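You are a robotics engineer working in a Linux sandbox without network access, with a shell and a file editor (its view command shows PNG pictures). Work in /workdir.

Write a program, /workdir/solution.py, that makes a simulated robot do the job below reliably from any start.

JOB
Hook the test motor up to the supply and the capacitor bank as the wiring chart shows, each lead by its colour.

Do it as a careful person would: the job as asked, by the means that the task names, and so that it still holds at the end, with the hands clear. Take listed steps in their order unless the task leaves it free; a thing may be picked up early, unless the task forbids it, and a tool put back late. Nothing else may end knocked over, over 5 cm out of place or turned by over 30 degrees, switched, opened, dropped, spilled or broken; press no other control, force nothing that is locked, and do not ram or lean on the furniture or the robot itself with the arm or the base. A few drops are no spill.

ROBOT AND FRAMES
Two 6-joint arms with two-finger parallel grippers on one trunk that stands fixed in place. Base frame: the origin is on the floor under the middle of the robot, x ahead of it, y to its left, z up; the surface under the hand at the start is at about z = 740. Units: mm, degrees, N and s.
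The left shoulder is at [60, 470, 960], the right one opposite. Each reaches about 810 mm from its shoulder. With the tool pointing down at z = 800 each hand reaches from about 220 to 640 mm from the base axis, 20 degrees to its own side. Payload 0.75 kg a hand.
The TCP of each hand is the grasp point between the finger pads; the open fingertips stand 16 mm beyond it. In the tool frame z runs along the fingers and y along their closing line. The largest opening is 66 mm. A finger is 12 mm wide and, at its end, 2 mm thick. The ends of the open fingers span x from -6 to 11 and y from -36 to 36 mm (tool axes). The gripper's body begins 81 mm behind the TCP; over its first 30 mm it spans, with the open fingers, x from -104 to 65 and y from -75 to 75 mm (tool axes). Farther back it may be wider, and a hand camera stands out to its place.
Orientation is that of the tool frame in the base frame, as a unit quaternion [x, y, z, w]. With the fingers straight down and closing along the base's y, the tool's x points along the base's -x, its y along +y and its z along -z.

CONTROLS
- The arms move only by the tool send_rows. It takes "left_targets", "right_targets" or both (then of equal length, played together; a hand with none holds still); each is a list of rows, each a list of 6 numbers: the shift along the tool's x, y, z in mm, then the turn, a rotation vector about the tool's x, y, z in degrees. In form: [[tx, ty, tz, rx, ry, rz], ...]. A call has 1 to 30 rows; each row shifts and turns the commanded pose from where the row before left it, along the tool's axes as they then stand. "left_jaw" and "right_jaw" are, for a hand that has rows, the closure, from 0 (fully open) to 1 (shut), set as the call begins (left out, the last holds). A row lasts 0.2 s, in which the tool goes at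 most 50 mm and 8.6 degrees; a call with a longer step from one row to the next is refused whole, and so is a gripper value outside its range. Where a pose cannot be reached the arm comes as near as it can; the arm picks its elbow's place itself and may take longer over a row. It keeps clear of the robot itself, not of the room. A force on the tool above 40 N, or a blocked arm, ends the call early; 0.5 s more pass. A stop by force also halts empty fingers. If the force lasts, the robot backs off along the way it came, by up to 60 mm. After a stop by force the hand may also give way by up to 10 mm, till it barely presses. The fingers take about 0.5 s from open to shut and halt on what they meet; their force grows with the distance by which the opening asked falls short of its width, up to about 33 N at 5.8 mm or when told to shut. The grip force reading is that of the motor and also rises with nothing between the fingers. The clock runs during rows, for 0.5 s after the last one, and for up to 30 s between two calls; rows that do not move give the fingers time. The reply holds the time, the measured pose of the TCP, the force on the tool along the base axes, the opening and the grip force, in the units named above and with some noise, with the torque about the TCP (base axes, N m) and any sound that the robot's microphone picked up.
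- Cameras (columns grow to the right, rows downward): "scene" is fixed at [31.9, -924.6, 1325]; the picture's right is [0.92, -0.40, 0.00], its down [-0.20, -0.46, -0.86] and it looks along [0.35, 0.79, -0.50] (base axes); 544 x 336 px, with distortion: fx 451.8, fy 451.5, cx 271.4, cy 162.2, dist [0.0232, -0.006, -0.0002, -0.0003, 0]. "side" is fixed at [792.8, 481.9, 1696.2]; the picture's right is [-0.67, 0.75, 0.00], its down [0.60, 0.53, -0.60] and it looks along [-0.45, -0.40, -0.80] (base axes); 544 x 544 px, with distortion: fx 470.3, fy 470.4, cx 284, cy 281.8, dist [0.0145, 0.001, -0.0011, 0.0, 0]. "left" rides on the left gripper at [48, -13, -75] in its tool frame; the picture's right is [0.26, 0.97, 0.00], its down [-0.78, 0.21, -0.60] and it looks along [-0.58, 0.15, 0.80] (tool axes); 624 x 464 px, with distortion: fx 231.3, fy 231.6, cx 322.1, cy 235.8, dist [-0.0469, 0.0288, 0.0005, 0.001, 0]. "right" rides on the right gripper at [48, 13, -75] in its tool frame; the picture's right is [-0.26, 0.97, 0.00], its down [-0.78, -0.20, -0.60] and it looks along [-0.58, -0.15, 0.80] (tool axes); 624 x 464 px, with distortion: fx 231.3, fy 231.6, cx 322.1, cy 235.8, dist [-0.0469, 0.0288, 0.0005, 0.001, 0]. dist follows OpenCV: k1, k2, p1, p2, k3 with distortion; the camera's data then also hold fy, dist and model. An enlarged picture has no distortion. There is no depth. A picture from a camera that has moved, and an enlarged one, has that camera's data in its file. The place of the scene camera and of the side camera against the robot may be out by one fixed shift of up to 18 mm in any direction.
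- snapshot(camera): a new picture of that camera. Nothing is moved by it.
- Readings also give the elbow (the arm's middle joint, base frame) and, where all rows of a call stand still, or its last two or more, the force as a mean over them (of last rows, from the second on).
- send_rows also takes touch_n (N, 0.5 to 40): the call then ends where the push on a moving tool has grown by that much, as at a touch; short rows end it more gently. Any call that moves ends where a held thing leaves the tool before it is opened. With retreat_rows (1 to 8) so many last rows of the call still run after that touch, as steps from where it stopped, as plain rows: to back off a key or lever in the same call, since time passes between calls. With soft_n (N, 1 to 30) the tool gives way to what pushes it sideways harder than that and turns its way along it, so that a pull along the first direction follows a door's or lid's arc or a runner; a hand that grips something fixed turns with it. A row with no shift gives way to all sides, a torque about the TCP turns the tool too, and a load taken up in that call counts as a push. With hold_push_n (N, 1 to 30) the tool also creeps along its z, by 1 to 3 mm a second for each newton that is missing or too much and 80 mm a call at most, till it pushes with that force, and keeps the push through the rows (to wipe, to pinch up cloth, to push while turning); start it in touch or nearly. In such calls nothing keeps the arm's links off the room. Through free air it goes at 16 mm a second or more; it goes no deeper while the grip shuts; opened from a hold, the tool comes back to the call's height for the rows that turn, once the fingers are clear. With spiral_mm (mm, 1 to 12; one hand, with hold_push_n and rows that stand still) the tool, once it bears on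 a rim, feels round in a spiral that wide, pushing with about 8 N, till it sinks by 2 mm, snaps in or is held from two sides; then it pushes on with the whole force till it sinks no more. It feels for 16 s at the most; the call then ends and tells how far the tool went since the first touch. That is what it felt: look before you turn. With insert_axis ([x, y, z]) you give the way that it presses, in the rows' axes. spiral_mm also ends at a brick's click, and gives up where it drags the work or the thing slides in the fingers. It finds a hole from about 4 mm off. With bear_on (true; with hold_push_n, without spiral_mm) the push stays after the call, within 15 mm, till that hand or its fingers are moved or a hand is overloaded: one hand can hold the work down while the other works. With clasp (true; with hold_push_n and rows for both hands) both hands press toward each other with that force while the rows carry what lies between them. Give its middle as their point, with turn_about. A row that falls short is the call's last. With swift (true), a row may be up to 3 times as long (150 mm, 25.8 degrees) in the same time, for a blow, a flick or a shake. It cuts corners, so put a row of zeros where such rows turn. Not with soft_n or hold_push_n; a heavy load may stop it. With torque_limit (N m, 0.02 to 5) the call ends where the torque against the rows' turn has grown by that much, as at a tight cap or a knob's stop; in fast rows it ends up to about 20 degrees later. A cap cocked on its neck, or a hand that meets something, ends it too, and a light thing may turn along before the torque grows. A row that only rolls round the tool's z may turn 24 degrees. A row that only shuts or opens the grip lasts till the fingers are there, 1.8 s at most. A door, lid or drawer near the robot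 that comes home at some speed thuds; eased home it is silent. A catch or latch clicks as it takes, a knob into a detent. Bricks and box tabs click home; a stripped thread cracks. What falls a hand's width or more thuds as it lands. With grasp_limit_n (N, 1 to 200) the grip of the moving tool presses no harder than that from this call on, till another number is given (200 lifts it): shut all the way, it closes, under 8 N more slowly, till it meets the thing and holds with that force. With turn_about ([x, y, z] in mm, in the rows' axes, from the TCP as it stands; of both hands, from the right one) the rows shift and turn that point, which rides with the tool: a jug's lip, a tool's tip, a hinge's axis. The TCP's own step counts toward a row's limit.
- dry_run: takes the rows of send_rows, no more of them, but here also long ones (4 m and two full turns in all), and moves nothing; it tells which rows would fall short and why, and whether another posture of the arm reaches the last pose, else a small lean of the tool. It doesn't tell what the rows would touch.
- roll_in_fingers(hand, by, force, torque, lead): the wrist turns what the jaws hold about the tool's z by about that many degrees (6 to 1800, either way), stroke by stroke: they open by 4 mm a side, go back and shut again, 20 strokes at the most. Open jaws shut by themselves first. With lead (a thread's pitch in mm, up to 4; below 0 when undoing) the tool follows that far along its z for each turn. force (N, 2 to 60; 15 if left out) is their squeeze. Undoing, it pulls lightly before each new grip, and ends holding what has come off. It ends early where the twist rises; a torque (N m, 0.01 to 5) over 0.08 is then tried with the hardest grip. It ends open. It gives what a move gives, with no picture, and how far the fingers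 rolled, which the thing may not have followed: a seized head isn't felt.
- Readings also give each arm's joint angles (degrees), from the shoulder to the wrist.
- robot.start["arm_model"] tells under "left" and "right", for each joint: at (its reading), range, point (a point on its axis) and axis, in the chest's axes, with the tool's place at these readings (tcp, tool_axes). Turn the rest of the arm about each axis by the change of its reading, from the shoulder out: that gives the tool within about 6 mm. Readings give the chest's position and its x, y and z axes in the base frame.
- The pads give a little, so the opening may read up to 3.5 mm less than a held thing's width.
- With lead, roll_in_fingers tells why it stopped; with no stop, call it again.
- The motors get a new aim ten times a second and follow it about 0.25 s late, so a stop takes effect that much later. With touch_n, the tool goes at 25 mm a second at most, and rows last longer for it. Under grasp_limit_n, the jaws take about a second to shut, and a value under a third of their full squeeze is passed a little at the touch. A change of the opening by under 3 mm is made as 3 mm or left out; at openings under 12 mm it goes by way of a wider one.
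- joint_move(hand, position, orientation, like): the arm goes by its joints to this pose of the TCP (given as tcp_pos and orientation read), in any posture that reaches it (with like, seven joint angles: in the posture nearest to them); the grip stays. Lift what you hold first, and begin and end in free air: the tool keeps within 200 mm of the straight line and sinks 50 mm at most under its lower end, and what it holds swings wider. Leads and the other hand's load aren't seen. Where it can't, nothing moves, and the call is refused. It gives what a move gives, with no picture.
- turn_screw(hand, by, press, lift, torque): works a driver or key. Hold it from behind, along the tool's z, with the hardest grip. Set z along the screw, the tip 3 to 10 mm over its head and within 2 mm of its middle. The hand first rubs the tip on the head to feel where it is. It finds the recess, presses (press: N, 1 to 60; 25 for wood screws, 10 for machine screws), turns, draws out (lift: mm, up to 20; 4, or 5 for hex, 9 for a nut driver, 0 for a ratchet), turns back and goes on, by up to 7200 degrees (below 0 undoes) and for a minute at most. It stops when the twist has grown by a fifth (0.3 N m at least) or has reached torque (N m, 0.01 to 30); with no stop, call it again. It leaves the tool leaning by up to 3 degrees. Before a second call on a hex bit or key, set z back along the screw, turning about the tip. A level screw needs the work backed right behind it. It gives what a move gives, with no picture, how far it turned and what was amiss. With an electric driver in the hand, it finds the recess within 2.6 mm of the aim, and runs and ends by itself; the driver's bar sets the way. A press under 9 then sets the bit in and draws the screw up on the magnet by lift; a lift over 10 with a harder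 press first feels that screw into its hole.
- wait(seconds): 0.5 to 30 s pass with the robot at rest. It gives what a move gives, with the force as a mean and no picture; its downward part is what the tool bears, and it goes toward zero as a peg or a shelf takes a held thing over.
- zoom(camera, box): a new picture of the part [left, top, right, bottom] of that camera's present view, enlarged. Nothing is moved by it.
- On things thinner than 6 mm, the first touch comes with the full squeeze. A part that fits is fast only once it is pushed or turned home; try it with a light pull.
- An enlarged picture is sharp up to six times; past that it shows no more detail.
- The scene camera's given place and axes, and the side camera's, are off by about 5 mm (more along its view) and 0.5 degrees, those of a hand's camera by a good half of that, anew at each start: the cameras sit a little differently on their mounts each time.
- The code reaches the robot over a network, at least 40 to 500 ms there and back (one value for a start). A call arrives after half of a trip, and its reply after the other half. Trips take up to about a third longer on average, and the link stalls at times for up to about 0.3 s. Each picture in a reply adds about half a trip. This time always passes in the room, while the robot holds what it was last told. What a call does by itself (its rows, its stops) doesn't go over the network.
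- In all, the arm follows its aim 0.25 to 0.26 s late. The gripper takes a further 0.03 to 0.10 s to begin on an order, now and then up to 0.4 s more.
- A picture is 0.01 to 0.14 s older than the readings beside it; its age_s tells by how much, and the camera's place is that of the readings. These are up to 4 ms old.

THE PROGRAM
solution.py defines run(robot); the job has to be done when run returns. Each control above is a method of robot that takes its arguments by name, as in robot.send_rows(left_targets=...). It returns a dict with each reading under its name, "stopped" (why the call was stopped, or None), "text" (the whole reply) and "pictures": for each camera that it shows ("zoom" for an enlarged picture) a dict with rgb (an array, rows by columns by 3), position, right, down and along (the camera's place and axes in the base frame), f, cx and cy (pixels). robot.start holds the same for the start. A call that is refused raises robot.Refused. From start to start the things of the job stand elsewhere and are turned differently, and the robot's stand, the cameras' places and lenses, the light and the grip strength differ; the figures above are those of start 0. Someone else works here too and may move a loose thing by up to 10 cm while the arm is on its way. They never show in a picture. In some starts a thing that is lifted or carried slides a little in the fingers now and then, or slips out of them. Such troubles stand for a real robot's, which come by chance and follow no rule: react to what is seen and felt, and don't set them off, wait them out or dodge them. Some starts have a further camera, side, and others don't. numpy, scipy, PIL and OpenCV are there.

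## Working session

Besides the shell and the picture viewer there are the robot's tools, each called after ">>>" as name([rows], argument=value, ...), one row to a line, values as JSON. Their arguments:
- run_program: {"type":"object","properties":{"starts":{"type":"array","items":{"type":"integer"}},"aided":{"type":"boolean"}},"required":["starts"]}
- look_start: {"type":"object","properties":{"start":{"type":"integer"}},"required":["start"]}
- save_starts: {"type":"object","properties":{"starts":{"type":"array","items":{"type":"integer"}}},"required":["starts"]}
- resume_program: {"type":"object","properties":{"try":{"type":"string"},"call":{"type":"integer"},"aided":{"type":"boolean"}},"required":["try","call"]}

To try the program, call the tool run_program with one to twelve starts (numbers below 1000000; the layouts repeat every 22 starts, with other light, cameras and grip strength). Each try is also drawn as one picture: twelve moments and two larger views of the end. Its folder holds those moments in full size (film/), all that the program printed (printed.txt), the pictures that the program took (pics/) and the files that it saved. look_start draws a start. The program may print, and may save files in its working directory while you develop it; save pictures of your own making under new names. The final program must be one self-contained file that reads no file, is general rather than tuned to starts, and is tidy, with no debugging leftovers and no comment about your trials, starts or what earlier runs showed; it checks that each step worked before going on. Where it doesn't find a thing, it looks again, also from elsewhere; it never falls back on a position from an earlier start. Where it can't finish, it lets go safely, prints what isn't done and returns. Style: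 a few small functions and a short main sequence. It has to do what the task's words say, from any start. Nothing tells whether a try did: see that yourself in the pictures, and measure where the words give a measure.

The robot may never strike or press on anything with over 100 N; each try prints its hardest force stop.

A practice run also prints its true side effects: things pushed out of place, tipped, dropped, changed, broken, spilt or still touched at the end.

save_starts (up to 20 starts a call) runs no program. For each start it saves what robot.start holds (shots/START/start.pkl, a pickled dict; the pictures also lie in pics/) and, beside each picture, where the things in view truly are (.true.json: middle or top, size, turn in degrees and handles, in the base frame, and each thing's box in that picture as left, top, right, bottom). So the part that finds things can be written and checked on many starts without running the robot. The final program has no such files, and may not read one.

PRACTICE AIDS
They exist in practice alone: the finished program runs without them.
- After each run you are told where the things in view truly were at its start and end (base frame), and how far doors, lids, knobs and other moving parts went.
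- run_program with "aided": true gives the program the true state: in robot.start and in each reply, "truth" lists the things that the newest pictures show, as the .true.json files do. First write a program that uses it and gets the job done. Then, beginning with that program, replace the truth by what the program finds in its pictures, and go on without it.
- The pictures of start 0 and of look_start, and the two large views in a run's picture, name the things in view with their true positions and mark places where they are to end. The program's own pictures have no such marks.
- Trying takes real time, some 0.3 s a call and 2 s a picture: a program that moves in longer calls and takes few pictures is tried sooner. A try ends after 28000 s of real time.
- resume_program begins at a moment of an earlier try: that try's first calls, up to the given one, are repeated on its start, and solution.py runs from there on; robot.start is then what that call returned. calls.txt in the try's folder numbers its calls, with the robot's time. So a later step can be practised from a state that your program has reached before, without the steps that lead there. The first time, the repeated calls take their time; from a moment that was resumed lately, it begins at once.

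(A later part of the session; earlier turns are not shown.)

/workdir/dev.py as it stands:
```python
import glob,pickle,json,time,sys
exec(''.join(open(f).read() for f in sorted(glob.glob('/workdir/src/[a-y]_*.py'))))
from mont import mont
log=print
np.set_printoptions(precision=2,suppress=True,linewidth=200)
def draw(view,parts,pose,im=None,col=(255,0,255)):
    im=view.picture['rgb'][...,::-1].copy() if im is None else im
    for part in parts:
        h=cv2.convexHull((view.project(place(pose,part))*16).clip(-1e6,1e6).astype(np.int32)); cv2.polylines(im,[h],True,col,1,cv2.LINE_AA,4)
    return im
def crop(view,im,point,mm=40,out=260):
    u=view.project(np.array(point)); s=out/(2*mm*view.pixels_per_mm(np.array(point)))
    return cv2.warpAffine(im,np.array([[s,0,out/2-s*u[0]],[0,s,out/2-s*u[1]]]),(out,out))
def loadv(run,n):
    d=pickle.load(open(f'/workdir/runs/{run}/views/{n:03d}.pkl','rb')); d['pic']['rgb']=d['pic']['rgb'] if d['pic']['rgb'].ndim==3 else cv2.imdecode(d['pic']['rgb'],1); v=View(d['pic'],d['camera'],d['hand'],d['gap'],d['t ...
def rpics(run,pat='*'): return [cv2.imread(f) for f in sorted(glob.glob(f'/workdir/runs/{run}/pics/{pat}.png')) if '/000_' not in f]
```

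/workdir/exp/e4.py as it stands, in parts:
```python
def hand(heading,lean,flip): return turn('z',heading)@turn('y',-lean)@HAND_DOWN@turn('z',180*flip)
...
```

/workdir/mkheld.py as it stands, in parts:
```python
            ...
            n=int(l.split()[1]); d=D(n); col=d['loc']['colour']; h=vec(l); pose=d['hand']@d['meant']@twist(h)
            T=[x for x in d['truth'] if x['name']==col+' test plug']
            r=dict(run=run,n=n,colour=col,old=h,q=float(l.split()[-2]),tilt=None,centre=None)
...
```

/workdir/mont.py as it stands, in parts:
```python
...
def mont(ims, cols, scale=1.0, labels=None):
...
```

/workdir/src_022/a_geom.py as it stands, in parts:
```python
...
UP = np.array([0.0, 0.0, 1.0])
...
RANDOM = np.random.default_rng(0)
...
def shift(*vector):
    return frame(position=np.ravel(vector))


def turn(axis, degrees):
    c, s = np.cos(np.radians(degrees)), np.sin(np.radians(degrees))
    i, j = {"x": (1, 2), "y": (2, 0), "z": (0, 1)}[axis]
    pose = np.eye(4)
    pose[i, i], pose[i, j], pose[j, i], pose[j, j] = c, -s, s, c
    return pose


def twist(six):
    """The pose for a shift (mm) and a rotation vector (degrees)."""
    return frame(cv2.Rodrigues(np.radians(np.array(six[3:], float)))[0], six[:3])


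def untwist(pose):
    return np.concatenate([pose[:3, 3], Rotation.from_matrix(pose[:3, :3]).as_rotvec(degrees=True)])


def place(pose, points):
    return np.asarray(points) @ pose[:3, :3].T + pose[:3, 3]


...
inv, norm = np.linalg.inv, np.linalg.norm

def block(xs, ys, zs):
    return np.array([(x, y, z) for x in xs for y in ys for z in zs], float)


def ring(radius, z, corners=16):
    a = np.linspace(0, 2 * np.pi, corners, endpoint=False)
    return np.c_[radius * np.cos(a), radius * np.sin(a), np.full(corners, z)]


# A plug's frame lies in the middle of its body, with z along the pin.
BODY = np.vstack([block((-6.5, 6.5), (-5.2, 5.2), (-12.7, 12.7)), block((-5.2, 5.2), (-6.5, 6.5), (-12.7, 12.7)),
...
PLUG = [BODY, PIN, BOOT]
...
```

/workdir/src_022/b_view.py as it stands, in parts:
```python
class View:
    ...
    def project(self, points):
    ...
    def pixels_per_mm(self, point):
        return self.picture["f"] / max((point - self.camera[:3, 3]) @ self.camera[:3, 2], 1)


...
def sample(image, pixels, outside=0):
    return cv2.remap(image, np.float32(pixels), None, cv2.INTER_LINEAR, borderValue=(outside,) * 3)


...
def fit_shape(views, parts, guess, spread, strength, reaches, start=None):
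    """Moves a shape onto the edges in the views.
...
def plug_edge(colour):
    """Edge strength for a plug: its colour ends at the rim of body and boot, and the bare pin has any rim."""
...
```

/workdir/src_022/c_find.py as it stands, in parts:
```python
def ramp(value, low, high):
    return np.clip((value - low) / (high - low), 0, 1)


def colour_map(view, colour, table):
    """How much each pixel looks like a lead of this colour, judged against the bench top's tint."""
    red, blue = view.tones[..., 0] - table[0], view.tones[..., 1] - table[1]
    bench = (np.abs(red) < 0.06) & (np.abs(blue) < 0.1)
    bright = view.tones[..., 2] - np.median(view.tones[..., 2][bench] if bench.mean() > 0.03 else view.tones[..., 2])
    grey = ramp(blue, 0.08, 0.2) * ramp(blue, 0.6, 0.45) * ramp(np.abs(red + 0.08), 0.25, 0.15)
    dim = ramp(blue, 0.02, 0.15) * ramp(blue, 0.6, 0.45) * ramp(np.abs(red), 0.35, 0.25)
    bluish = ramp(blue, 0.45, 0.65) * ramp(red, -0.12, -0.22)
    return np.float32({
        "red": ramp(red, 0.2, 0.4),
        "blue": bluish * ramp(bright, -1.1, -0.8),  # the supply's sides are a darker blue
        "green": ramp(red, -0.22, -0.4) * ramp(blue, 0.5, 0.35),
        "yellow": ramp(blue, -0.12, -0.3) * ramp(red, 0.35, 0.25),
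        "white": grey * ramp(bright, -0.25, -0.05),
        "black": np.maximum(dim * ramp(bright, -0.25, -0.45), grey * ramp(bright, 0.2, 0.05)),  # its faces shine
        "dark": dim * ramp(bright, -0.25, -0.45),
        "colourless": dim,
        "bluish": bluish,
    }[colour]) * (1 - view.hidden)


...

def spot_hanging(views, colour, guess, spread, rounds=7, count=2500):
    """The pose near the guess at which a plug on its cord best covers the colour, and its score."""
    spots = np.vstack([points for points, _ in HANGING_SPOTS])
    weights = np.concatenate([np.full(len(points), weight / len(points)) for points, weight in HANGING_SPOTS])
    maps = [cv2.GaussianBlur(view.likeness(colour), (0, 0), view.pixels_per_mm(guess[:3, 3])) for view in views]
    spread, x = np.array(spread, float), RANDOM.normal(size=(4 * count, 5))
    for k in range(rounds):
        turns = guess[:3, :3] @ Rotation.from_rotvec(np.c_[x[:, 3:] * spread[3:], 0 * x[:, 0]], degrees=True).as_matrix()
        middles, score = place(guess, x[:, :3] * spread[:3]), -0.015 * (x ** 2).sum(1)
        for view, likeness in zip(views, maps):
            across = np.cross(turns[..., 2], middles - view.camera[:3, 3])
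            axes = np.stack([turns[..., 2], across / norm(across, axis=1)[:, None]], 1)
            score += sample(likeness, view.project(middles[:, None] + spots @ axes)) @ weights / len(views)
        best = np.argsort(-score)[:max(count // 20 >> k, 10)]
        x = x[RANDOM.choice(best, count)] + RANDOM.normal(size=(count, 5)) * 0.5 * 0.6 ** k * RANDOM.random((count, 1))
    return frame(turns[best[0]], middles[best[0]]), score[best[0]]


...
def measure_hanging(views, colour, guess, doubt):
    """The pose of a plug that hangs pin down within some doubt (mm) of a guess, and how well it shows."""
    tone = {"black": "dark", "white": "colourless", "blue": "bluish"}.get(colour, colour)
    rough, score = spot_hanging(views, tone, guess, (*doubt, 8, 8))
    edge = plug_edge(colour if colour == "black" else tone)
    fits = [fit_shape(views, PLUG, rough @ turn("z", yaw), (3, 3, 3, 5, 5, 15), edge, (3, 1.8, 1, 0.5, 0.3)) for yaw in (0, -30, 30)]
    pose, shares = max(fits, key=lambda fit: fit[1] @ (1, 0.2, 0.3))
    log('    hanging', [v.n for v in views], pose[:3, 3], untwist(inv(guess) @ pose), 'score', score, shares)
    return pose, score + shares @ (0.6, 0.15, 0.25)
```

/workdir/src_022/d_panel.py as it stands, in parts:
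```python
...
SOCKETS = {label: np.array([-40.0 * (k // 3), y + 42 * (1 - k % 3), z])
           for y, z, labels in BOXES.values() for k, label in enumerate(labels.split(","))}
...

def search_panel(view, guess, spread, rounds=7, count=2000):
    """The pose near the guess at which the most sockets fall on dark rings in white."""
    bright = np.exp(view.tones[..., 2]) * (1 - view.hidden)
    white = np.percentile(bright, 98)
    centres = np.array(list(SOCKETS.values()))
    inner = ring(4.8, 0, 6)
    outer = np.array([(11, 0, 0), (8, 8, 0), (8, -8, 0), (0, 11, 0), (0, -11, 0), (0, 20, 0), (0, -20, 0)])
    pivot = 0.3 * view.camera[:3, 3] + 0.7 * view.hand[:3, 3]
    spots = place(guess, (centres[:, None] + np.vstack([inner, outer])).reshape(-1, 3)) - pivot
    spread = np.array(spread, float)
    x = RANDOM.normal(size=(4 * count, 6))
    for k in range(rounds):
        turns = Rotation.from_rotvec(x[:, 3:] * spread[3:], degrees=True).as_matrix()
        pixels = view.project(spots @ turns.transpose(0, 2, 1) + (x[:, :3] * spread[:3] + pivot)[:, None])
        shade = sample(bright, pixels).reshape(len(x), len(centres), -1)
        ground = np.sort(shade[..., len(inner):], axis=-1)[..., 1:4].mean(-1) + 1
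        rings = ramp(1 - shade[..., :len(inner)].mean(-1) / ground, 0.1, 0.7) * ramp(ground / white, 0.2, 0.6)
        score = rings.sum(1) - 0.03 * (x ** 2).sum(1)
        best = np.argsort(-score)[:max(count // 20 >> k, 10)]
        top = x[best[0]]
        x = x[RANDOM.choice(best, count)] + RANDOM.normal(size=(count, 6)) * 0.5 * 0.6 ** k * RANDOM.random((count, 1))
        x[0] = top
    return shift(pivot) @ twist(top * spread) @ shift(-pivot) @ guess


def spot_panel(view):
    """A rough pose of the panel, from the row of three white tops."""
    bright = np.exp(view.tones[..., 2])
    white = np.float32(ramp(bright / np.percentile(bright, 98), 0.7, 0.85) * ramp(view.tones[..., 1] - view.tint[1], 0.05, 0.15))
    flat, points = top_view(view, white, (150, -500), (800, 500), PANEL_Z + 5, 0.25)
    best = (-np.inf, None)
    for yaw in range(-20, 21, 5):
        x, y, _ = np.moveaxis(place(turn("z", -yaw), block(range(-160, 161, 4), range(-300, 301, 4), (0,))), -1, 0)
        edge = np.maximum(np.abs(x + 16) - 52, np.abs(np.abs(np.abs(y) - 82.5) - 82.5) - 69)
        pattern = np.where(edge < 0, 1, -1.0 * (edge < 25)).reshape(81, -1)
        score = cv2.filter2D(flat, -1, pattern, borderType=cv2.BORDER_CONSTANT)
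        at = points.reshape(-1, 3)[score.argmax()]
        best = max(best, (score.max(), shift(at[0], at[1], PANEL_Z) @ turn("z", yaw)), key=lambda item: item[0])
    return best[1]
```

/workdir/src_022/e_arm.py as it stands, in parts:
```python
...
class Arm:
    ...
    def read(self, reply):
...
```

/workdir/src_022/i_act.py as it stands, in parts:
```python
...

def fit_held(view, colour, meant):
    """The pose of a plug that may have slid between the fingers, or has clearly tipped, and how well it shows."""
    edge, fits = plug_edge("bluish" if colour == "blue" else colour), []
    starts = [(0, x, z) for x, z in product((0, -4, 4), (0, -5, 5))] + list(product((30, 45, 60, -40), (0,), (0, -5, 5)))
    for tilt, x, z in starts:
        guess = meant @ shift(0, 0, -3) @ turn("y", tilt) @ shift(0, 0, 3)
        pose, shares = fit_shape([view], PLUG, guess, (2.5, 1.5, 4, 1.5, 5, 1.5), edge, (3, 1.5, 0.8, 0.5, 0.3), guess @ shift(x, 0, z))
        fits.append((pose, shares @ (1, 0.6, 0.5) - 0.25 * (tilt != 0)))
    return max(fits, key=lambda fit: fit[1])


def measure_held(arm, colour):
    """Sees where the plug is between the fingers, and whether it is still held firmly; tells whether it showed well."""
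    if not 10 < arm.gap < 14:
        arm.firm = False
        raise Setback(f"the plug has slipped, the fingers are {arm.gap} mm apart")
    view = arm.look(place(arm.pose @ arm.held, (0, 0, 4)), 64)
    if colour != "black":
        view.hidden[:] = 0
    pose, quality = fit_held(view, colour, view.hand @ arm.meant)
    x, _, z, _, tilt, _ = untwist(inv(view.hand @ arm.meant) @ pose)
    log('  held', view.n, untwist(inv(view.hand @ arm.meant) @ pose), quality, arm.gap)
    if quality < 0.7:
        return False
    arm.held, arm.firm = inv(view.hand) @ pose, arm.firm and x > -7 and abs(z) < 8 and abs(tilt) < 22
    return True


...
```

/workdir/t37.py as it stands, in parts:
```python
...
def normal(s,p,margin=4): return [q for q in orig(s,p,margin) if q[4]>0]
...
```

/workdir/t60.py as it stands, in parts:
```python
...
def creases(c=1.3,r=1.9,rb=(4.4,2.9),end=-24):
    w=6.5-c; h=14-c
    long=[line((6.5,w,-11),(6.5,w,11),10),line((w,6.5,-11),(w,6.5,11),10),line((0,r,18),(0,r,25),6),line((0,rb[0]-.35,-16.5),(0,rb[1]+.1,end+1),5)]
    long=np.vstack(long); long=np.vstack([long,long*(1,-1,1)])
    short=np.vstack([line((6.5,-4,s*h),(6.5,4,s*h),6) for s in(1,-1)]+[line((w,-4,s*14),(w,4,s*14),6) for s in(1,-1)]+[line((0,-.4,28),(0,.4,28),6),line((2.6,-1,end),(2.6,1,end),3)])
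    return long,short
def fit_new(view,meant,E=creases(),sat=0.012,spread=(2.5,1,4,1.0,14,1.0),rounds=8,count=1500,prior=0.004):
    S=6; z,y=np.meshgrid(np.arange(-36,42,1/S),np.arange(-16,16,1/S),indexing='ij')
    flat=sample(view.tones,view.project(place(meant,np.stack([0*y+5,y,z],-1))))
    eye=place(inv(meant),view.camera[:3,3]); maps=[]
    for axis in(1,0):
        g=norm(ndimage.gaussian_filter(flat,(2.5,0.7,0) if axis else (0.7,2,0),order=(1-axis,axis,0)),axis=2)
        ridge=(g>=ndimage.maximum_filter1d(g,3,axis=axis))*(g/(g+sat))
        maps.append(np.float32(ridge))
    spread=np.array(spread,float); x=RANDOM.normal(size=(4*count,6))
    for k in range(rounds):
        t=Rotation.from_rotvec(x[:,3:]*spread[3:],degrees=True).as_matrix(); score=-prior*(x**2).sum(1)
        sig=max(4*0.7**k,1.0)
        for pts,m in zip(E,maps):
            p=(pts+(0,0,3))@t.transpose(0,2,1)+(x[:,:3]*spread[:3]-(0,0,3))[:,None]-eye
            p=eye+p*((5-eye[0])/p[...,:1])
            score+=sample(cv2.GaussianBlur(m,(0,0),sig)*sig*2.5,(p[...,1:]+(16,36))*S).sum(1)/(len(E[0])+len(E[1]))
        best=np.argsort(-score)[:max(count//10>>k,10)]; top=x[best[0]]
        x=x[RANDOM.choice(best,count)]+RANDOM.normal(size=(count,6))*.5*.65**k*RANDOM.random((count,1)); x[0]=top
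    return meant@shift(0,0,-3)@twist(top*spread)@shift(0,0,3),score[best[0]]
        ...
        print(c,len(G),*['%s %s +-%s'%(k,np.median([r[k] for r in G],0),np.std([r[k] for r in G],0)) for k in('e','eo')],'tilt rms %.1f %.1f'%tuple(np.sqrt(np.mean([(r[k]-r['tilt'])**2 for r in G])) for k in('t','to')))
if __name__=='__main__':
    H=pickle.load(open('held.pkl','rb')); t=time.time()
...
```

```bash
cd /workdir && python3 - <<'E'
s=open('t60.py').read()
a=s.index('def fit_new'); b=s.index('def one')
s=s[:a]+'''def fit_new(view,meant,E=creases(),sat=0.012,spread=(2.5,1,3.5,1.0,6,1.0),rounds=8,count=800,prior=0.004,tilts=(0,-14,14,30,-35,50),pen=0.0006,last=1.0,w=(1,1,1)):
    S=6; z,y=np.meshgrid(np.arange(-36,42,1/S),np.arange(-16,16,1/S),indexing='ij')
    flat=sample(view.tones,view.project(place(meant,np.stack([0*y+5,y,z],-1))))*np.float32(w)
    eye=place(inv(meant),view.camera[:3,3]); maps=[]
    for axis in(1,0):
        g=norm(ndimage.gaussian_filter(flat,(2.5,0.7,0) if axis else (0.7,2,0),order=(1-axis,axis,0)),axis=2)
        ridge=np.float32((g>=ndimage.maximum_filter1d(g,3,axis=axis))*(g/(g+sat)))
        maps.append([cv2.GaussianBlur(ridge,(0,0),sig)*sig*2.5 for sig in np.maximum(2.5*.8**np.arange(rounds),last)])
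    spread=np.array(spread,float); fits=[]
    for tilt in tilts:
      x=RANDOM.normal(size=(6*count,6))
      for k in range(rounds):
        t=Rotation.from_rotvec(x[:,3:]*spread[3:]+(0,tilt,0),degrees=True).as_matrix(); score=-prior*(x**2).sum(1)-pen*abs(tilt)
        for pts,m in zip(E,maps):
            p=(pts+(0,0,3))@t.transpose(0,2,1)+(x[:,:3]*spread[:3]-(0,0,3))[:,None]-eye
            p=eye+p*((5-eye[0])/p[...,:1])
            score+=sample(m[k],(p[...,1:]+(16,36))*S).sum(1)/(len(E[0])+len(E[1]))
        best=np.argsort(-score)[:max(count//10>>k,10)]; top=x[best[0]]
        x=x[RANDOM.choice(best,count)]+RANDOM.normal(size=(count,6))*.5*.7**k*RANDOM.random((count,1)); x[0]=top
      fits.append((meant@shift(0,0,-3)@twist(top*spread+(0,0,0,0,tilt,0))@shift(0,0,3),score[best[0]]))
    return max(fits,key=lambda f:f[1])
'''+s[b:]
open('t60.py','w').write(s)
E
OMP_NUM_THREADS=1 python3 t60.py
```

```text
30.299345016479492
red 16 e [ 0.94 -0.33 -0.28] +-[0.59 0.31 0.55] eo [ 1.44 -0.33 -0.26] +-[0.37 0.35 0.46] tilt rms 1.2 1.6
blue 18 e [ 0.31 -0.23 -0.08] +-[0.72 0.39 0.37] eo [ 2.07 -0.19 -0.1 ] +-[0.86 0.53 0.28] tilt rms 1.4 1.7
green 34 e [ 0.19 -0.3  -0.04] +-[0.59 0.33 0.5 ] eo [ 1.32 -0.23 -0.03] +-[0.87 0.32 0.43] tilt rms 2.1 1.9
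white 26 e [-0.2  -0.38  0.2 ] +-[0.43 0.35 0.38] eo [ 0.19 -0.34  0.22] +-[0.44 0.36 0.55] tilt rms 0.7 3.2
black 20 e [ 0.74 -0.42 -0.14] +-[0.44 0.33 0.5 ] eo [ 1.57 -0.45 -0.32] +-[1.19 0.41 0.51] tilt rms 1.9 1.5
25 71 black true 1 new 7 old 2 [ 0.5  0.3 -0.3  0.4 10.4  0.4] q0.65 [ 0.7 -0.5  1.1]
25 259 white true 10 new 9 old 8 [ 2.2  0.3 -0.7 -0.2  5.9 -0.6] q0.65 [-0.1 -0.5 -0.5]
25 263 white true 22 new 22 old 2 [ 2.2  0.2 -2.9  0.3 26.7  0.5] q0.58 [-0.6  0.1  0.1]
25 265 white true 23 new 20 old 5 [ 0.8  0.4 -2.8 -0.2 24.6  0.1] q0.62 [ 1.6 -0.4  0.6]
25 267 white true 42 new 42 old 6 [ 1.2  0.3 -4.3  0.1 41.4  0.2] q0.52 [ 0.3 -0.7 -0.2]
25 269 white true 37 new 36 old 3 [ 1.   0.4 -4.3  0.1 41.3 -0.2] q0.53 [ 0.3  0.1 -0.2]
31 32 red true 1 new 3 old 1 [-1.1 -0.6  0.5  0.3 -3.1 -0.2] q0.60 [ 2.5  0.2 -1.5]
31 138 white true 16 new 15 old 2 [-2.6 -0.3  1.5  0.1 16.8 -0.7] q0.61 [1.1 0.5 0. ]
31 140 white true 14 new 12 old 3 [-2.2 -0.3  1.6  0.5 16.1  0.5] q0.60 [0.4 0.  0. ]
31 153 white true 18 new 15 old 1 [-5.9 -0.3  3.5 -0.4 25.3 -0.7] q0.66 [ 1.4 -0.5  0.3]
31 155 white true 18 new 20 old 5 [ 1.6 -0.9  3.1  0.1 29.5  1. ] q0.59 [-5.5  0.7 -2.5]
31 157 white true 45 new 45 old 9 [ 3.6 -0.8  2.1 -0.  50.3 -0. ] q0.57 [-5.3 -0.2 -6.3]
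31 159 white true 54 new 37 old 5 [ 1.2 -1.  -2.7 -1.6 33.5  0.3] q0.48 [-4.9 -0.3  1.1]
31 161 white true 66 new 50 old 5 [ 0.3 -0.9 -2.9 -1.  50.6 -0.6] q0.46 [-4.8 -0.8 -0.9]
31 163 white true 66 new 42 old 2 [-1.2 -1.2 -5.  -1.1 43.1  1.2] q0.49 [-4.5  0.1  4.1]
31 176 white true 25 new 25 old 18 [-2.5 -0.2 -2.3 -0.1 21.4  0.1] q0.66 [ 0.3 -0.  -0.3]
37 222 green true 52 new 20 old 3 [ -1.2   0.    0.3   0.2 -19.2  -0.2] q0.46 [-7.2 -0.4 16.9]
37 224 green true 52 new 4 old 7 [-2.1  0.4 -2.2  1.3  3.9 -0.2] q0.46 [-16.1  -0.5  14.8]
37 236 green true 88 new 33 old 4 [ 4.9 -0.5 -7.5 -0.3 33.2  0.2] q0.48 [ 2.7  1.  -1.7]
37 238 green true 89 new 4 old 3 [ 1.6  0.6 -2.3 -0.8 -4.4  0.1] q0.48 [ 8.1 -0.2 -9.9]
37 246 green true 75 new 2 old 2 [ 0.3  0.3 -1.8  0.  -1.8 -0.3] q0.44 [13.3  0.3 -9.4]
37 248 green true 75 new 6 old 4 [ 2.   0.4 -3.9 -0.1 -5.8 -0.1] q0.45 [11.   0.4 -8.1]
37 267 green true 15 new 9 old 2 [ 0.2  0.5 -0.1  0.2 15.1 -0.1] q0.52 [6.5 0.3 2.5]
37 269 green true 13 new 14 old 1 [ 6.4  0.7  0.1  1.7 22.9  1.9] q0.51 [-0.1 -0.3  0.5]
37 308 green true 12 new 11 old 4 [-0.4 -0.3  1.3  0.1 18.5 -0.4] q0.67 [-0.5  0.3  0.8]
37 310 green true 16 new 15 old 3 [ 0.  -0.1  1.3 -0.1 18.8 -1.5] q0.66 [-1.  -0.1  0.6]
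37 312 green true 10 new 11 old 3 [-0.  -0.1  1.9  0.4 17.4  0.3] q0.66 [-1.2 -0.1  0.2]
37 316 green true 18 new 18 old 2 [ 0.   0.   1.3 -0.1 19.2 -0.5] q0.68 [-0.6 -0.4 -0.1]
37 318 green true 17 new 17 old 2 [-0.2 -0.1  1.3 -0.3 19.3 -0.2] q0.64 [ 0.2 -0.3  0.4]
37 320 green true 22 new 21 old 6 [-0.7 -0.2  1.2 -0.3 20.6 -0.1] q0.68 [0.7 0.1 0.2]
37 322 green true 27 new 23 old 8 [-1.8 -0.3  1.2  0.2 17.4 -0.7] q0.66 [2.3 0.4 0.8]
48 158 green true 1 new 9 old 1 [ -2.3   0.5  -0.    1.  -14.9   0.9] q0.67 [ 1.9 -0.1 -1.1]
48 166 green true 30 new 30 old 1 [ 2.5  0.8 -2.1 -0.3 33.9  0.3] q0.66 [-0.5 -0.6 -0.1]
48 168 green true 31 new 29 old 1 [ 2.2  0.8 -2.1 -0.6 33.2  0.6] q0.65 [ 0.7 -0.1 -0.2]
48 170 green true 47 new 46 old 8 [ 1.9  0.7 -3.7 -0.3 48.5 -0.3] q0.61 [ 0.1 -0.3 -0.7]
48 184 green true 13 new 13 old 12 [ 0.1  0.8  0.2 -0.1  9.3  0.6] q0.70 [-0.  -0.6 -0.3]
48 188 green true 17 new 16 old 3 [-0.3  0.8 -0.9 -0.3 18.2  0.1] q0.66 [0.5 0.3 0.1]
48 190 green true 20 new 18 old 3 [ 0.   0.7 -0.9 -0.1 18.2  0.7] q0.65 [0.3 0.2 0.3]
```

```bash
cd /workdir && cat > t61.py <<'E'
from t60 import *
H=[r for r in pickle.load(open('held.pkl','rb')) if r['centre'] is not None and r['tilt']<35]
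P=Pool(2)
base=dict(tilts=(0,-12,16,30),spread=(3,1,3.5,1,6,1))
for name,kw in [('base',{}),('c1.1',dict(E=creases(c=1.1))),('c1.5',dict(E=creases(c=1.5))),('r1.75',dict(E=creases(r=1.75))),('r2',dict(E=creases(r=2.05))),('boot',dict(E=creases(rb=(4.1,2.7)))),('boot2',dict(E=creases(rb=(4.7,3.1)))),('end',dict(E=creases(end=-23))),('end25',dict(E=creases(end=-25))),('sat.006',dict(sat=.006)),('sat.024',dict(sat=.024)),('rounds10',dict(rounds=10)),('last1.4',dict(last=1.4))]:
    R=P.map(one,[(r,{**base,**kw}) for r in H]); e=np.array([r['e'] for r in R]); dt=np.array([r['t']-r['tilt'] for r in R]); q=np.array([r['nq'] for r in R])
    print(name,'q %.3f min %.2f'%(q.mean(),q.min()),'e',np.median(e,0),'mad',np.mean(np.abs(e-np.median(e,0)).clip(0,2),0),'bad',(np.abs(e[:,0])>2).sum(),'tilt %.2f'%np.abs(dt).clip(0,8).mean(),(np.abs(dt)>5).sum(),flush=True)
E
OMP_NUM_THREADS=1 python3 t61.py
```

```text
base q 0.653 min 0.53 e [ 0.32 -0.32 -0.04] mad [0.62 0.3  0.41] bad 6 tilt 1.31 6
c1.1 q 0.587 min 0.50 e [ 0.57 -0.32 -0.01] mad [0.81 0.3  0.49] bad 23 tilt 2.59 27
c1.5 q 0.691 min 0.55 e [-0.24 -0.31  0.06] mad [0.44 0.29 0.34] bad 2 tilt 0.86 3
r1.75 q 0.660 min 0.54 e [ 0.23 -0.35 -0.02] mad [0.59 0.29 0.4 ] bad 4 tilt 1.16 4
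r2 q 0.630 min 0.52 e [ 0.33 -0.33 -0.04] mad [0.65 0.32 0.44] bad 8 tilt 1.33 6
boot q 0.643 min 0.52 e [ 0.19 -0.35  0.09] mad [0.56 0.3  0.35] bad 3 tilt 1.40 4
boot2 q 0.631 min 0.52 e [ 0.62 -0.31 -0.14] mad [0.77 0.29 0.6 ] bad 17 tilt 1.38 6
end q 0.645 min 0.51 e [ 0.42 -0.36 -0.07] mad [0.72 0.3  0.43] bad 13 tilt 1.68 13
end25 q 0.641 min 0.52 e [ 0.93 -0.3  -0.25] mad [0.73 0.31 0.51] bad 15 tilt 1.77 10
sat.006 q 0.671 min 0.57 e [ 0.43 -0.28  0.02] mad [0.85 0.33 0.66] bad 21 tilt 2.29 25
sat.024 q 0.614 min 0.49 e [ 0.27 -0.35 -0.  ] mad [0.51 0.28 0.32] bad 2 tilt 0.89 2
rounds10 q 0.655 min 0.52 e [ 0.35 -0.34 -0.02] mad [0.57 0.29 0.4 ] bad 4 tilt 1.23 6
last1.4 q 0.771 min 0.67 e [ 0.29 -0.32 -0.04] mad [0.49 0.28 0.36] bad 1 tilt 1.03 6
```

```bash
cd /workdir && cat > t61.py <<'E'
from t60 import *
H=[r for r in pickle.load(open('held.pkl','rb')) if r['centre'] is not None and r['tilt']<35]
P=Pool(2)
base=dict(tilts=(0,-12,16,30),spread=(3,1,3.5,1,6,1),sat=.02,last=1.2)
C=lambda **k:dict(E=creases(**{**dict(c=1.5,r=1.85),**k}))
for name,kw in [('base',C()),('c1.4',C(c=1.4)),('c1.6',C(c=1.6)),('r1.75',C(r=1.75)),('r1.95',C(r=1.95)),('boot',C(rb=(4.2,2.9))),('boot2',C(rb=(4.4,2.7))),('boot3',C(rb=(4.4,3.1))),('sat.035',dict(C(),sat=.035)),('w',dict(C(),w=(.5,.5,1)))]:
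    R=P.map(one,[(r,{**base,**kw}) for r in H]); e=np.array([r['e'] for r in R]); dt=np.array([r['t']-r['tilt'] for r in R]); q=np.array([r['nq'] for r in R])
    print(name,'q %.3f min %.2f'%(q.mean(),q.min()),'e',np.median(e,0),'mad',np.mean(np.abs(e-np.median(e,0)).clip(0,2),0),'bad',(np.abs(e[:,0])>2).sum(),'tilt %.2f'%np.abs(dt).clip(0,8).mean(),(np.abs(dt)>5).sum(),flush=True)
E
OMP_NUM_THREADS=1 python3 t61.py
```

```text
base q 0.722 min 0.58 e [-0.22 -0.31  0.07] mad [0.4  0.29 0.3 ] bad 0 tilt 0.67 0
c1.4 q 0.718 min 0.59 e [ 0.05 -0.33  0.01] mad [0.41 0.29 0.3 ] bad 0 tilt 0.67 0
c1.6 q 0.698 min 0.57 e [-0.59 -0.34  0.11] mad [0.5  0.31 0.37] bad 8 tilt 0.95 1
r1.75 q 0.723 min 0.60 e [-0.27 -0.33  0.06] mad [0.44 0.28 0.31] bad 2 tilt 0.71 0
r1.95 q 0.708 min 0.56 e [-0.26 -0.35  0.04] mad [0.44 0.3  0.33] bad 2 tilt 0.72 0
boot q 0.723 min 0.58 e [-0.32 -0.32  0.08] mad [0.41 0.28 0.3 ] bad 0 tilt 0.66 0
boot2 q 0.726 min 0.54 e [-0.28 -0.32  0.06] mad [0.41 0.29 0.3 ] bad 1 tilt 0.73 1
boot3 q 0.709 min 0.56 e [-0.29 -0.32  0.08] mad [0.43 0.31 0.33] bad 2 tilt 0.72 0
sat.035 q 0.670 min 0.54 e [-0.27 -0.31  0.07] mad [0.44 0.29 0.3 ] bad 0 tilt 0.71 0
w q 0.716 min 0.59 e [-0.24 -0.33  0.07] mad [0.42 0.28 0.3 ] bad 0 tilt 0.67 0
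```

```bash
cd /workdir && python3 - <<'E'
import re
def sub(f,a,b):
    s=open(f).read(); assert s.count(a)==1,(f,a,s.count(a)); open(f,'w').write(s.replace(a,b))
def cut(f,a,b,new):
    s=open(f).read(); i=s.index(a); j=s.index(b,i) if b else len(s); open(f,'w').write(s[:i]+new+s[j:])
sub('src/a_geom.py','''# A plug's frame lies''','''def moved(points, sixes):
    """The points under each of many twists."""
    return points @ Rotation.from_rotvec(sixes[:, 3:], degrees=True).as_matrix().transpose(0, 2, 1) + sixes[:, None, :3]


def evolve(score, spread, caution, count=2000):
    """The twist within about a spread that scores best, and its score; the search narrows from stage to stage."""
    x = RANDOM.normal(size=(5 * count, 6))
    for stage in range(8):
        total = score(x * spread, stage) - caution * (x ** 2).sum(1)
        best = x[np.argsort(-total)[:max(count // 12 >> stage, 10)]]
        x = RANDOM.choice(best, count) + RANDOM.normal(size=(count, 6)) * RANDOM.random((count, 1)) * 0.5 * 0.67 ** stage
        x[0] = best[0]
    return twist(best[0] * spread), total.max()


# A plug's frame lies''')
cut('src/a_geom.py','BODY = ','PLUG = ','''BODY = np.vstack([block((-6.5, 6.5), (-5, 5), (-12.5, 12.5)), block((-5, 5), (-6.5, 6.5), (-12.5, 12.5)),
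                  block((-5, 5), (-5, 5), (-14, 14))])
PIN = np.vstack([ring(1.85, 14), ring(1.85, 26), ring(1.1, 28)])
BOOT = np.vstack([ring(4.3, -14), ring(2.8, -24)])
''')
cut('src/d_panel.py','def search_panel','def spot_panel','''def search_panel(view, guess, spread):
    """The pose near the guess at which the most sockets fall on dark rings in white."""
    bright = np.exp(view.tones[..., 2]) * (1 - view.hidden)
    white = np.percentile(bright, 98)
    inner = ring(4.8, 0, 6)
    outer = np.array([(11, 0, 0), (8, 8, 0), (8, -8, 0), (0, 11, 0), (0, -11, 0), (0, 20, 0), (0, -20, 0)])
    pivot = 0.3 * view.camera[:3, 3] + 0.7 * view.hand[:3, 3]
    spots = place(guess, np.vstack([at + np.vstack([inner, outer]) for at in SOCKETS.values()])) - pivot

    def score(sixes, _):
        shade = sample(bright, view.project(moved(spots, sixes) + pivot)).reshape(len(sixes), len(SOCKETS), -1)
        ground = np.sort(shade[..., len(inner):], axis=-1)[..., 1:4].mean(-1) + 1
        return (ramp(1 - shade[..., :len(inner)].mean(-1) / ground, 0.1, 0.7) * ramp(ground / white, 0.2, 0.6)).sum(1)

    return shift(pivot) @ evolve(score, spread, 0.03)[0] @ shift(-pivot) @ guess


''')
cut('src/c_find.py','def spot_hanging',None,'''# Spots on and round a hanging plug (along its axis, on beyond that in the picture, across, up), and what its colour counts there.
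HANGING_SPOTS = [(np.array(list(product(*ranges)), float), weight) for *ranges, weight in (
    ((-11, -5, 0, 5, 11), (0,), (-5, 0, 5), (0,), 1.0), ((-18, -22, -25), (0,), (0,), (0,), 0.25),
    ((-26,), (0,), (0,), (5, 10, 16), 0.25), ((-12, 0, 12), (0,), (-11.5, 11.5), (0,), -0.6),
    ((14,), (9, 13), (-5, 5), (0,), -0.3), ((-14,), (-9, -16), (-7, 7), (0,), -0.3))]


def spot_hanging(views, colour, guess, spread):
    """The pose near the guess at which a plug on its cord best covers the colour, and its score."""
    spots = np.vstack([points for points, _ in HANGING_SPOTS])
    weights = np.concatenate([np.full(len(points), weight / len(points)) for points, weight in HANGING_SPOTS])
    maps = [cv2.GaussianBlur(view.likeness(colour), (0, 0), view.pixels_per_mm(guess[:3, 3])) for view in views]

    def score(sixes, _):
        middles, ends = np.moveaxis(place(guess, moved(np.array([0 * UP, UP]), sixes)), 1, 0)
        total = 0
        for view, likeness in zip(views, maps):
            rays = unit(middles - view.camera[:3, 3])
            across = unit(np.cross(ends - middles, rays))
            axes = np.stack([ends - middles, np.cross(rays, across), across, UP + 0 * rays], 1)
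            total += sample(likeness, view.project(middles[:, None] + spots @ axes)) @ weights / len(views)
        return total

    change, best = evolve(score, (*spread, 0), 0.015, 3000)
    return guess @ change, best


def measure_hanging(views, colour, guess, doubt):
    """The pose of a plug that hangs within some doubt (mm) of a guess, however it is tipped, and how well it shows."""
    tone = {"black": "dark", "white": "colourless", "blue": "bluish"}.get(colour, colour)
    edge, fits = plug_edge(colour if colour == "black" else tone), []
    for tipping in (8, 35):
        rough, score = spot_hanging(views, tone, guess, (*doubt, tipping, tipping))
        for yaw in (0, -30, 30):
            pose, shares = fit_shape(views, PLUG, rough @ turn("z", yaw), (3, 3, 3, 8, 8, 15), edge, (3, 1.8, 1, 0.5, 0.3))
            fits.append((pose, 0.5 * score + shares @ (1, 0.3, 0.3)))
    pose, quality = max(fits, key=lambda fit: fit[1])
    pose = max((pose @ turn("z", yaw) for yaw in (0, 90, 180, -90)), key=lambda pose: pose[:3, 1] @ guess[:3, 1])
    log('    hanging', [v.n for v in views], pose[:3, 3], untwist(inv(guess) @ pose), 'quality', quality)
    return pose, quality


# The edges of a plug as they show from its x side: those that run along it, and those that run across.
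LONG_EDGES = np.vstack([np.linspace(a, b, count) * (1, side, 1) for side in (1, -1) for a, b, count in (
    ((6.5, 5.05, -11), (6.5, 5.05, 11), 10), ((5.05, 6.5, -11), (5.05, 6.5, 11), 10),
    ((0, 1.8, 18), (0, 1.8, 25), 6), ((0, 4, -16.5), (0, 2.9, -23), 5))])
SHORT_EDGES = np.vstack([block((6.5,), np.linspace(-4, 4, 6), (-12.55, 12.55)), block((5.05,), np.linspace(-4, 4, 6), (-14, 14)),
                         block((0,), np.linspace(-0.4, 0.4, 6), (28,)), block((2.6,), (-1, 0, 1), (-24,))])


def edge_maps(flat, axis):
    """The edges that cross one axis of a picture, blurred less and less."""
    slope = norm(ndimage.gaussian_filter(flat, (2.5, 0.7, 0) if axis else (0.7, 2, 0), order=(1 - axis, axis, 0)), axis=2)
    ridges = np.float32((slope >= ndimage.maximum_filter1d(slope, 3, axis=axis)) * slope / (slope + 0.02))
    return [cv2.GaussianBlur(ridges, (0, 0), blur) * blur * 2.5 for blur in np.maximum(2.5 * 0.8 ** np.arange(8), 1.2)]


def fit_held(view, meant):
    """The pose of a plug that may have slid or tipped between the fingers, and how well it shows."""
    z, y = np.meshgrid(np.arange(-36, 42, 1 / 6), np.arange(-16, 16, 1 / 6), indexing="ij")
    flat = sample(view.tones, view.project(place(meant, np.stack([0 * y + 5, y, z], -1))))
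    eye, maps = place(inv(meant), view.camera[:3, 3]), (edge_maps(flat, 1), edge_maps(flat, 0))

    def fit(tilt):
        guess = shift(-3 * UP) @ turn("y", tilt) @ shift(3 * UP)

        def score(sixes, stage):
            rays = [place(guess, moved(points, sixes)) - eye for points in (LONG_EDGES, SHORT_EDGES)]
            hits = [sample(edges[stage], (eye + ray * (5 - eye[0]) / ray[..., :1] + (0, 16, 36))[..., 1:] * 6)
                    for edges, ray in zip(maps, rays)]
            return np.hstack(hits).mean(1) - 0.0006 * abs(tilt)

        change, best = evolve(score, (3, 1, 3.5, 1, 6, 1), 0.004, 900)
        return meant @ guess @ change, best

    return max((fit(tilt) for tilt in (0, -12, 12, 28, -30, 48)), key=lambda item: item[1])
''')
sub('src/a_geom.py','''def block(xs''','''def unit(vectors):
    return vectors / norm(vectors, axis=-1, keepdims=True)


def block(xs''')
cut('src/i_act.py','def fit_held','def measure_held','')
sub('src/i_act.py','''    if colour != "black":
        view.hidden[:] = 0
    pose, quality = fit_held(view, colour, view.hand @ arm.meant)''','''    pose, quality = fit_held(view, view.hand @ arm.meant)''')
sub('src/i_act.py','quality < 0.7','quality < 0.56')
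sub('src/c_find.py','''        "dark": dim * ramp(bright, -0.25, -0.45),''','''        "dark": dim * ramp(bright, -0.25, -0.45),
        "sooty": sooty,''')
sub('src/c_find.py','''    return np.float32({''','''    gloom = ramp(np.percentile(view.tones[::4, ::4, 2], 90) - view.tones[..., 2], 0.7, 1.1)
    sooty = gloom * ramp(blue, -0.15, -0.05) * ramp(blue, 0.6, 0.45) * ramp(np.abs(red), 0.35, 0.25)
    return np.float32({''')
sub('src/c_find.py','{"black": "dark", "white"','{"black": "sooty", "white"')
E
cat > t62.py <<'E'
# hanging test against truth
import re
from dev import *
import dev; dev.log=lambda *a:None
from multiprocessing import Pool
def seqs(pat):
    for f in sorted(glob.glob(f'runs/{pat}/log.txt')):
        L=[l for l in open(f) if l.startswith('    hanging')]; ns=[[int(x) for x in re.findall(r'\d+',l[:l.index(']')])] for l in L]
        for i,n in enumerate(ns):
            if len(n)==2 : yield f[5:-8],(n+[m[-1] for m in ns[i+1:i+3] if len(m)==3 and m[-1]-n[-1]<3])
def one(a):
    run,ns=a; vs=[loadv(run,n) for n in ns]; d=vs[0].d; c=d['loc']['colour']; g=d['loc']['plug']; out=[]; t=time.time(); g0=g
    for k,doubt in zip(range(2,len(vs)+1),((25,25,35),(6,4,5),(3,2,2))):
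        p,q=measure_hanging(vs[:k][-3:],c,g,doubt); g=p; out.append((p,q))
    T=[x for x in vs[-1].d.get('truth') or [] if x['name']==c+' test plug']; T=min(T,key=lambda x:x['centre'][2]) if len(T)==2 else None
    txt=f'{run[-2:]} {ns[0]:3d} {c[:3]} q '+' '.join('%.2f'%q for _,q in out).ljust(14)+' tilt '+' '.join('%2.0f'%np.degrees(np.arccos(-p[2,2])) for p,_ in out).ljust(8)+(' true %2d'%T['tilt'] if T else ' '*8)
    txt+=' rot %s'%untwist(inv(g0)@p)[3:].round()+' d1 %.0f'%norm((out[0][0]-p)[:3,3])+(' e %s'%(np.array(T['centre'])-place(p,(0,0,7))).round() if T else '')+' %.0fs'%(time.time()-t)
    v=vs[-1]; im=crop(v,draw(v,PLUG,p),p[:3,3],42,120); cv2.putText(im,f'{run[-2:]}:{ns[0]}',(1,12),0,.45,(0,255,0),1)
    return txt,im
if __name__=='__main__':
    R=Pool(2).map(one,list(seqs(sys.argv[1])),1)
    for t,_ in R: print(t)
    cv2.imwrite('v/a.png',mont([i for _,i in R],11))
E
OMP_NUM_THREADS=1 python3 t62.py '022_*' | sed 's/  */ /g; s/\. / /g; s/\.\]/]/g'
```

```text
25 29 bla q 1.65 1.97 1.82 tilt 16 29 26 true 33 rot [ 4 26 -8] d1 3 e [-2 2 3] 2s
25 35 bla q 2.17 2.09 1.87 tilt 8 8 8 true 8 rot [ -8 -2 -33] d1 1 e [-3 1 3] 2s
25 39 bla q 2.13 1.98 1.96 tilt 8 8 8 true 8 rot [ -8 -4 -32] d1 1 e [-2 1 2] 2s
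25 43 bla q 2.05 1.84 1.89 tilt 8 10 8 true 8 rot [ -7 -4 -31] d1 1 e [-2 0 1] 2s
25 47 bla q 2.11 2.00 1.92 tilt 8 8 8 true 8 rot [ -8 -4 -32] d1 0 e [-2 -0 2] 2s
25 79 blu q 1.84 1.74 1.78 tilt 5 4 2 true 2 rot [ 2 -1 8] d1 1 e [-5 -2 0] 2s
25 101 red q 2.14 1.97 2.06 tilt 3 2 4 true 2 rot [ 2 -3 -3] d1 3 e [-4 0 -2] 2s
25 177 yel q 2.12 2.01 1.99 tilt 2 2 3 rot [-2 -3 -8] d1 2 2s
25 196 gre q 1.90 1.91 2.01 tilt 6 12 14 true 15 rot [ 2 13 1] d1 2 e [-4 -2 -1] 2s
25 201 gre q 2.01 1.74 1.55 tilt 19 20 16 true 19 rot [-14 8 -0] d1 2 e [-3 -0 1] 2s
25 231 whi q 1.97 1.83 1.86 tilt 40 43 43 true 43 rot [ 6 43 -21] d1 2 e [-3 0 1] 2s
25 236 whi q 1.98 2.01 2.00 tilt 23 23 23 true 23 rot [ 21 10 -28] d1 1 e [-4 -1 -1] 2s
25 240 whi q 1.52 1.86 1.87 tilt 23 22 22 true 23 rot [ 21 10 -29] d1 3 e [-4 -2 0] 2s
25 245 whi q 2.05 1.76 1.82 tilt 13 14 14 true 13 rot [ 2 -14 6] d1 1 e [-2 -1 2] 2s
25 272 whi q 2.18 1.69 1.72 tilt 17 18 17 true 17 rot [ 9 -14 6] d1 1 e [-3 0 1] 2s
25 289 gre q 1.70 1.63 1.75 tilt 10 10 11 true 12 rot [-10 3 -17] d1 2 e [-2 -1 1] 2s
25 301 gre q 1.96 1.85 1.83 tilt 8 6 3 true 4 rot [ 2 -3 -12] d1 4 e [-2 1 3] 2s
25 318 gre q 1.89 1.66 1.81 tilt 4 3 6 true 2 rot [ 1 -6 -27] d1 1 e [-2 0 1] 2s
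31 26 red q 1.81 1.80 1.79 tilt 3 6 4 true 2 rot [ 3 -3 -2] d1 1 e [-1 -1 1] 2s
31 49 blu q 1.74 1.84 1.88 tilt 5 6 2 true 2 rot [ 2 -0 -2] d1 3 e [-1 -2 2] 2s
31 79 bla q 2.11 2.15 2.19 tilt 3 3 3 true 2 rot [-2 -2 3] d1 0 e [-2 -0 0] 2s
31 119 whi q 2.26 2.22 2.04 tilt 16 16 16 true 18 rot [-3 16 5] d1 3 e [-3 2 2] 2s
31 123 whi q 2.23 2.13 1.90 tilt 17 16 15 true 18 rot [-3 15 0] d1 2 e [-2 -4 -2] 2s
31 128 whi q 1.82 1.68 1.55 tilt 23 22 18 true 20 rot [15 9 -4] d1 3 e [-0 1 -1] 2s
31 143 whi q 1.87 1.80 1.59 tilt 16 17 17 true 17 rot [17 -0 -4] d1 6 e [-0 -0 0] 2s
31 166 whi q 2.03 2.07 1.96 tilt 2 2 1 true 2 rot [-1 1 18] d1 1 e [-2 -1 0] 2s
31 193 gre q 1.81 1.60 1.80 tilt 13 12 11 true 11 rot [ 1 11 -3] d1 2 e [-1 -1 1] 2s
31 199 gre q 1.85 1.76 1.86 tilt 5 15 15 true 13 rot [ 0 15 11] d1 3 e [-1 -2 2] 2s
31 205 gre q 2.00 1.77 1.83 tilt 10 10 14 true 13 rot [10 10 6] d1 5 e [-1 -3 2] 2s
31 231 yel q 2.22 2.24 2.12 tilt 3 3 3 rot [-2 -2 -5] d1 1 2s
31 272 yel q 1.15 0.76 tilt 6 5 rot [ 2 -4 23] d1 4 1s
31 275 yel q 2.13 2.16 2.16 tilt 6 6 6 rot [ 3 -5 22] d1 0 2s
31 280 yel q 2.08 1.91 2.08 tilt 9 12 8 rot [-0 -8 21] d1 1 2s
37 27 red q 2.15 2.08 2.04 tilt 4 4 3 true 3 rot [ 3 -2 -5] d1 1 e [ 6 -6 1] 2s
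37 54 bla q 2.17 2.17 2.20 tilt 3 3 3 true 2 rot [-2 -2 -6] d1 2 e [ 5 -4 1] 2s
37 79 blu q 1.98 1.83 1.82 tilt 5 5 2 true 2 rot [ 2 -0 6] d1 3 e [ 5 -8 2] 2s
37 99 whi q 1.72 1.88 2.09 tilt 20 37 36 true 38 rot [ 3 36 -15] d1 5 e [ 5 -5 1] 2s
37 104 whi q 2.05 1.91 1.72 tilt 23 23 23 true 23 rot [ 22 8 -19] d1 2 e [ 5 -5 0] 2s
37 109 whi q 2.22 2.11 2.15 tilt 3 2 1 true 3 rot [ 0 1 -1] d1 1 e [ 6 -5 -1] 2s
37 134 yel q 2.24 2.13 2.12 tilt 28 29 26 rot [-1 26 -3] d1 1 2s
37 140 yel q 2.15 2.09 2.09 tilt 11 11 11 rot [-10 -6 -30] d1 1 2s
37 179 gre q 1.87 1.93 1.91 tilt 60 63 61 true 60 rot [-14 59 20] d1 1 e [ 7 -3 -1] 2s
37 183 gre q 1.89 1.96 1.95 tilt 65 69 66 true 65 rot [-15 65 20] d1 1 e [ 7 -5 -1] 2s
37 188 gre q 1.83 1.75 1.94 tilt 33 35 35 true 36 rot [-34 8 26] d1 1 e [ 6 -4 1] 2s
37 194 gre q 0.69 tilt 6 true 64 rot [ -6 -2 -10] d1 0 e [ 9 -16 -48] 0s
37 196 gre q 1.97 tilt 64 true 65 rot [ 16 -63 32] d1 0 e [ 6 -5 -0] 1s
37 198 gre q 1.98 tilt 62 true 63 rot [ 16 -61 31] d1 0 e [ 7 -4 0] 0s
37 211 gre q 1.58 1.64 1.52 tilt 59 60 59 true 60 rot [ 7 -59 19] d1 1 e [ 6 -5 1] 2s
37 216 gre q 1.83 1.79 1.86 tilt 16 16 18 true 19 rot [17 6 14] d1 1 e [ 6 -5 0] 2s
37 226 gre q 1.99 1.95 1.78 tilt 80 80 77 true 76 rot [-16 75 8] d1 1 e [ 6 -4 0] 2s
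37 230 gre q 1.35 1.57 1.66 tilt 18 84 96 true 75 rot [ 5 -96 17] d1 7 e [ 2 -22 -3] 2s
37 240 gre q 1.38 1.90 1.87 tilt 28 73 72 true 71 rot [-24 68 14] d1 4 e [ 7 -4 -0] 2s
37 250 gre q 1.59 1.69 1.78 tilt 24 23 29 true 37 rot [-24 16 34] d1 3 e [ 5 -9 2] 2s
37 254 gre q 1.57 1.67 1.69 tilt 24 23 24 true 38 rot [-23 7 37] d1 3 e [ 6 -8 2] 2s
37 261 gre q 1.86 1.90 2.00 tilt 24 24 27 true 27 rot [-23 15 41] d1 4 e [ 6 -7 1] 2s
37 297 gre q 1.77 1.71 1.80 tilt 18 19 17 true 16 rot [ 14 -9 -24] d1 2 e [ 5 -4 0] 2s
37 302 gre q 1.85 1.65 1.83 tilt 16 18 20 true 23 rot [-19 7 -37] d1 2 e [ 7 -5 1] 2s
37 324 gre q 1.90 1.95 2.01 tilt 23 23 24 true 24 rot [-24 3 -0] d1 2 e [ 5 -4 -1] 2s
48 39 red q 2.16 2.06 1.94 tilt 2 2 3 true 2 rot [ 3 -2 7] d1 2 e [-5 -6 -1] 2s
48 65 bla q 2.12 tilt 2 true 2 rot [-2 0 0] d1 0 e [-5 -3 0] 1s
48 67 bla q 1.98 tilt 3 true 2 rot [-2 -2 0] d1 0 e [-4 -4 -0] 1s
48 69 bla q 2.12 tilt 3 true 2 rot [-3 0 0] d1 0 e [-5 -3 0] 1s
48 71 bla q 2.08 tilt 3 true 2 rot [-3 -1 1] d1 0 e [-3 -2 0] 1s
48 73 bla q 2.07 tilt 3 true 2 rot [-3 1 0] d1 0 e [-5 -2 1] 1s
48 75 bla q 2.11 tilt 3 true 2 rot [-3 -1 1] d1 0 e [-5 -2 1] 1s
48 77 bla q 2.13 tilt 3 true 2 rot [-3 -1 1] d1 0 e [-4 -2 0] 1s
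48 79 bla q 2.12 tilt 3 true 2 rot [-3 0 -1] d1 0 e [-5 -3 1] 1s
48 88 blu q 1.86 1.72 1.69 tilt 5 5 4 true 2 rot [ 3 -3 8] d1 2 e [-5 -6 -1] 2s
48 108 yel q 1.95 1.99 2.01 tilt 12 12 12 rot [12 -0 3] d1 2 2s
48 113 yel q 2.07 1.94 1.62 tilt 4 7 8 rot [ 3 8 27] d1 4 2s
48 117 yel q 2.15 2.03 1.64 tilt 6 5 7 rot [ 2 7 24] d1 5 2s
48 121 yel q 2.13 1.80 1.71 tilt 6 7 6 rot [ 2 5 21] d1 2 2s
48 142 gre q 1.79 1.84 1.97 tilt 36 37 33 true 35 rot [ 6 33 1] d1 1 e [-5 -7 -2] 2s
48 147 gre q 2.13 2.07 2.02 tilt 19 20 20 true 20 rot [-19 8 -3] d1 2 e [-5 -0 1] 2s
48 152 gre q 1.73 1.74 1.72 tilt 26 24 25 true 23 rot [ -2 -25 -7] d1 3 e [-5 -6 -1] 2s
48 174 gre q 2.13 2.06 1.87 tilt 11 11 7 true 12 rot [-7 1 -9] d1 1 e [-4 -1 0] 2s
48 194 gre q 1.87 1.82 1.87 tilt 18 16 15 true 13 rot [ 7 -13 -25] d1 3 e [-6 -3 -0] 2s
48 262 whi q 2.00 1.98 1.64 tilt 3 3 6 true 2 rot [-3 -5 -2] d1 4 e [-5 -6 -2] 2s
48 290 bla q 2.16 tilt 3 true 2 rot [-2 -2 3] d1 0 e [-4 -3 1] 1s
48 292 bla q 2.00 tilt 3 true 2 rot [-2 1 2] d1 0 e [-5 -2 1] 1s
48 294 bla q 2.01 tilt 3 true 2 rot [-3 -2 3] d1 0 e [-5 -3 -0] 1s
48 296 bla q 2.02 tilt 3 true 2 rot [-2 -1 4] d1 0 e [-4 -2 0] 1s
48 298 bla q 2.03 tilt 2 true 2 rot [-2 0 4] d1 0 e [-6 -3 1] 1s
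48 300 bla q 2.10 tilt 3 true 2 rot [-2 -2 5] d1 0 e [-5 -3 -1] 0s
48 302 bla q 2.04 tilt 3 true 2 rot [-2 0 4] d1 0 e [-4 -3 1] 1s
48 304 bla q 2.16 tilt 3 true 2 rot [-3 -1 5] d1 0 e [-5 -1 1] 1s
48 320 bla q 2.09 tilt 3 true 3 rot [-1 -3 -6] d1 0 e [-4 -2 1] 1s
48 322 bla q 2.13 tilt 2 true 1 rot [-1 -2 -7] d1 0 e [-5 -2 1] 1s
48 324 bla q 2.11 tilt 4 true 3 rot [-1 -4 -7] d1 0 e [-4 -2 1] 1s
48 326 bla q 2.12 tilt 2 true 1 rot [-1 -2 -6] d1 0 e [-5 -4 0] 1s
48 328 bla q 2.09 tilt 4 true 3 rot [-1 -4 -7] d1 0 e [-5 -3 0] 1s
48 330 bla q 2.11 tilt 4 true 3 rot [-1 -4 -7] d1 0 e [-4 -3 -0] 0s
48 332 bla q 2.14 tilt 2 true 1 rot [-1 -2 -8] d1 0 e [-5 -2 0] 1s
48 334 bla q 2.13 tilt 3 true 3 rot [-1 -3 -8] d1 0 e [-5 -1 1] 1s
```

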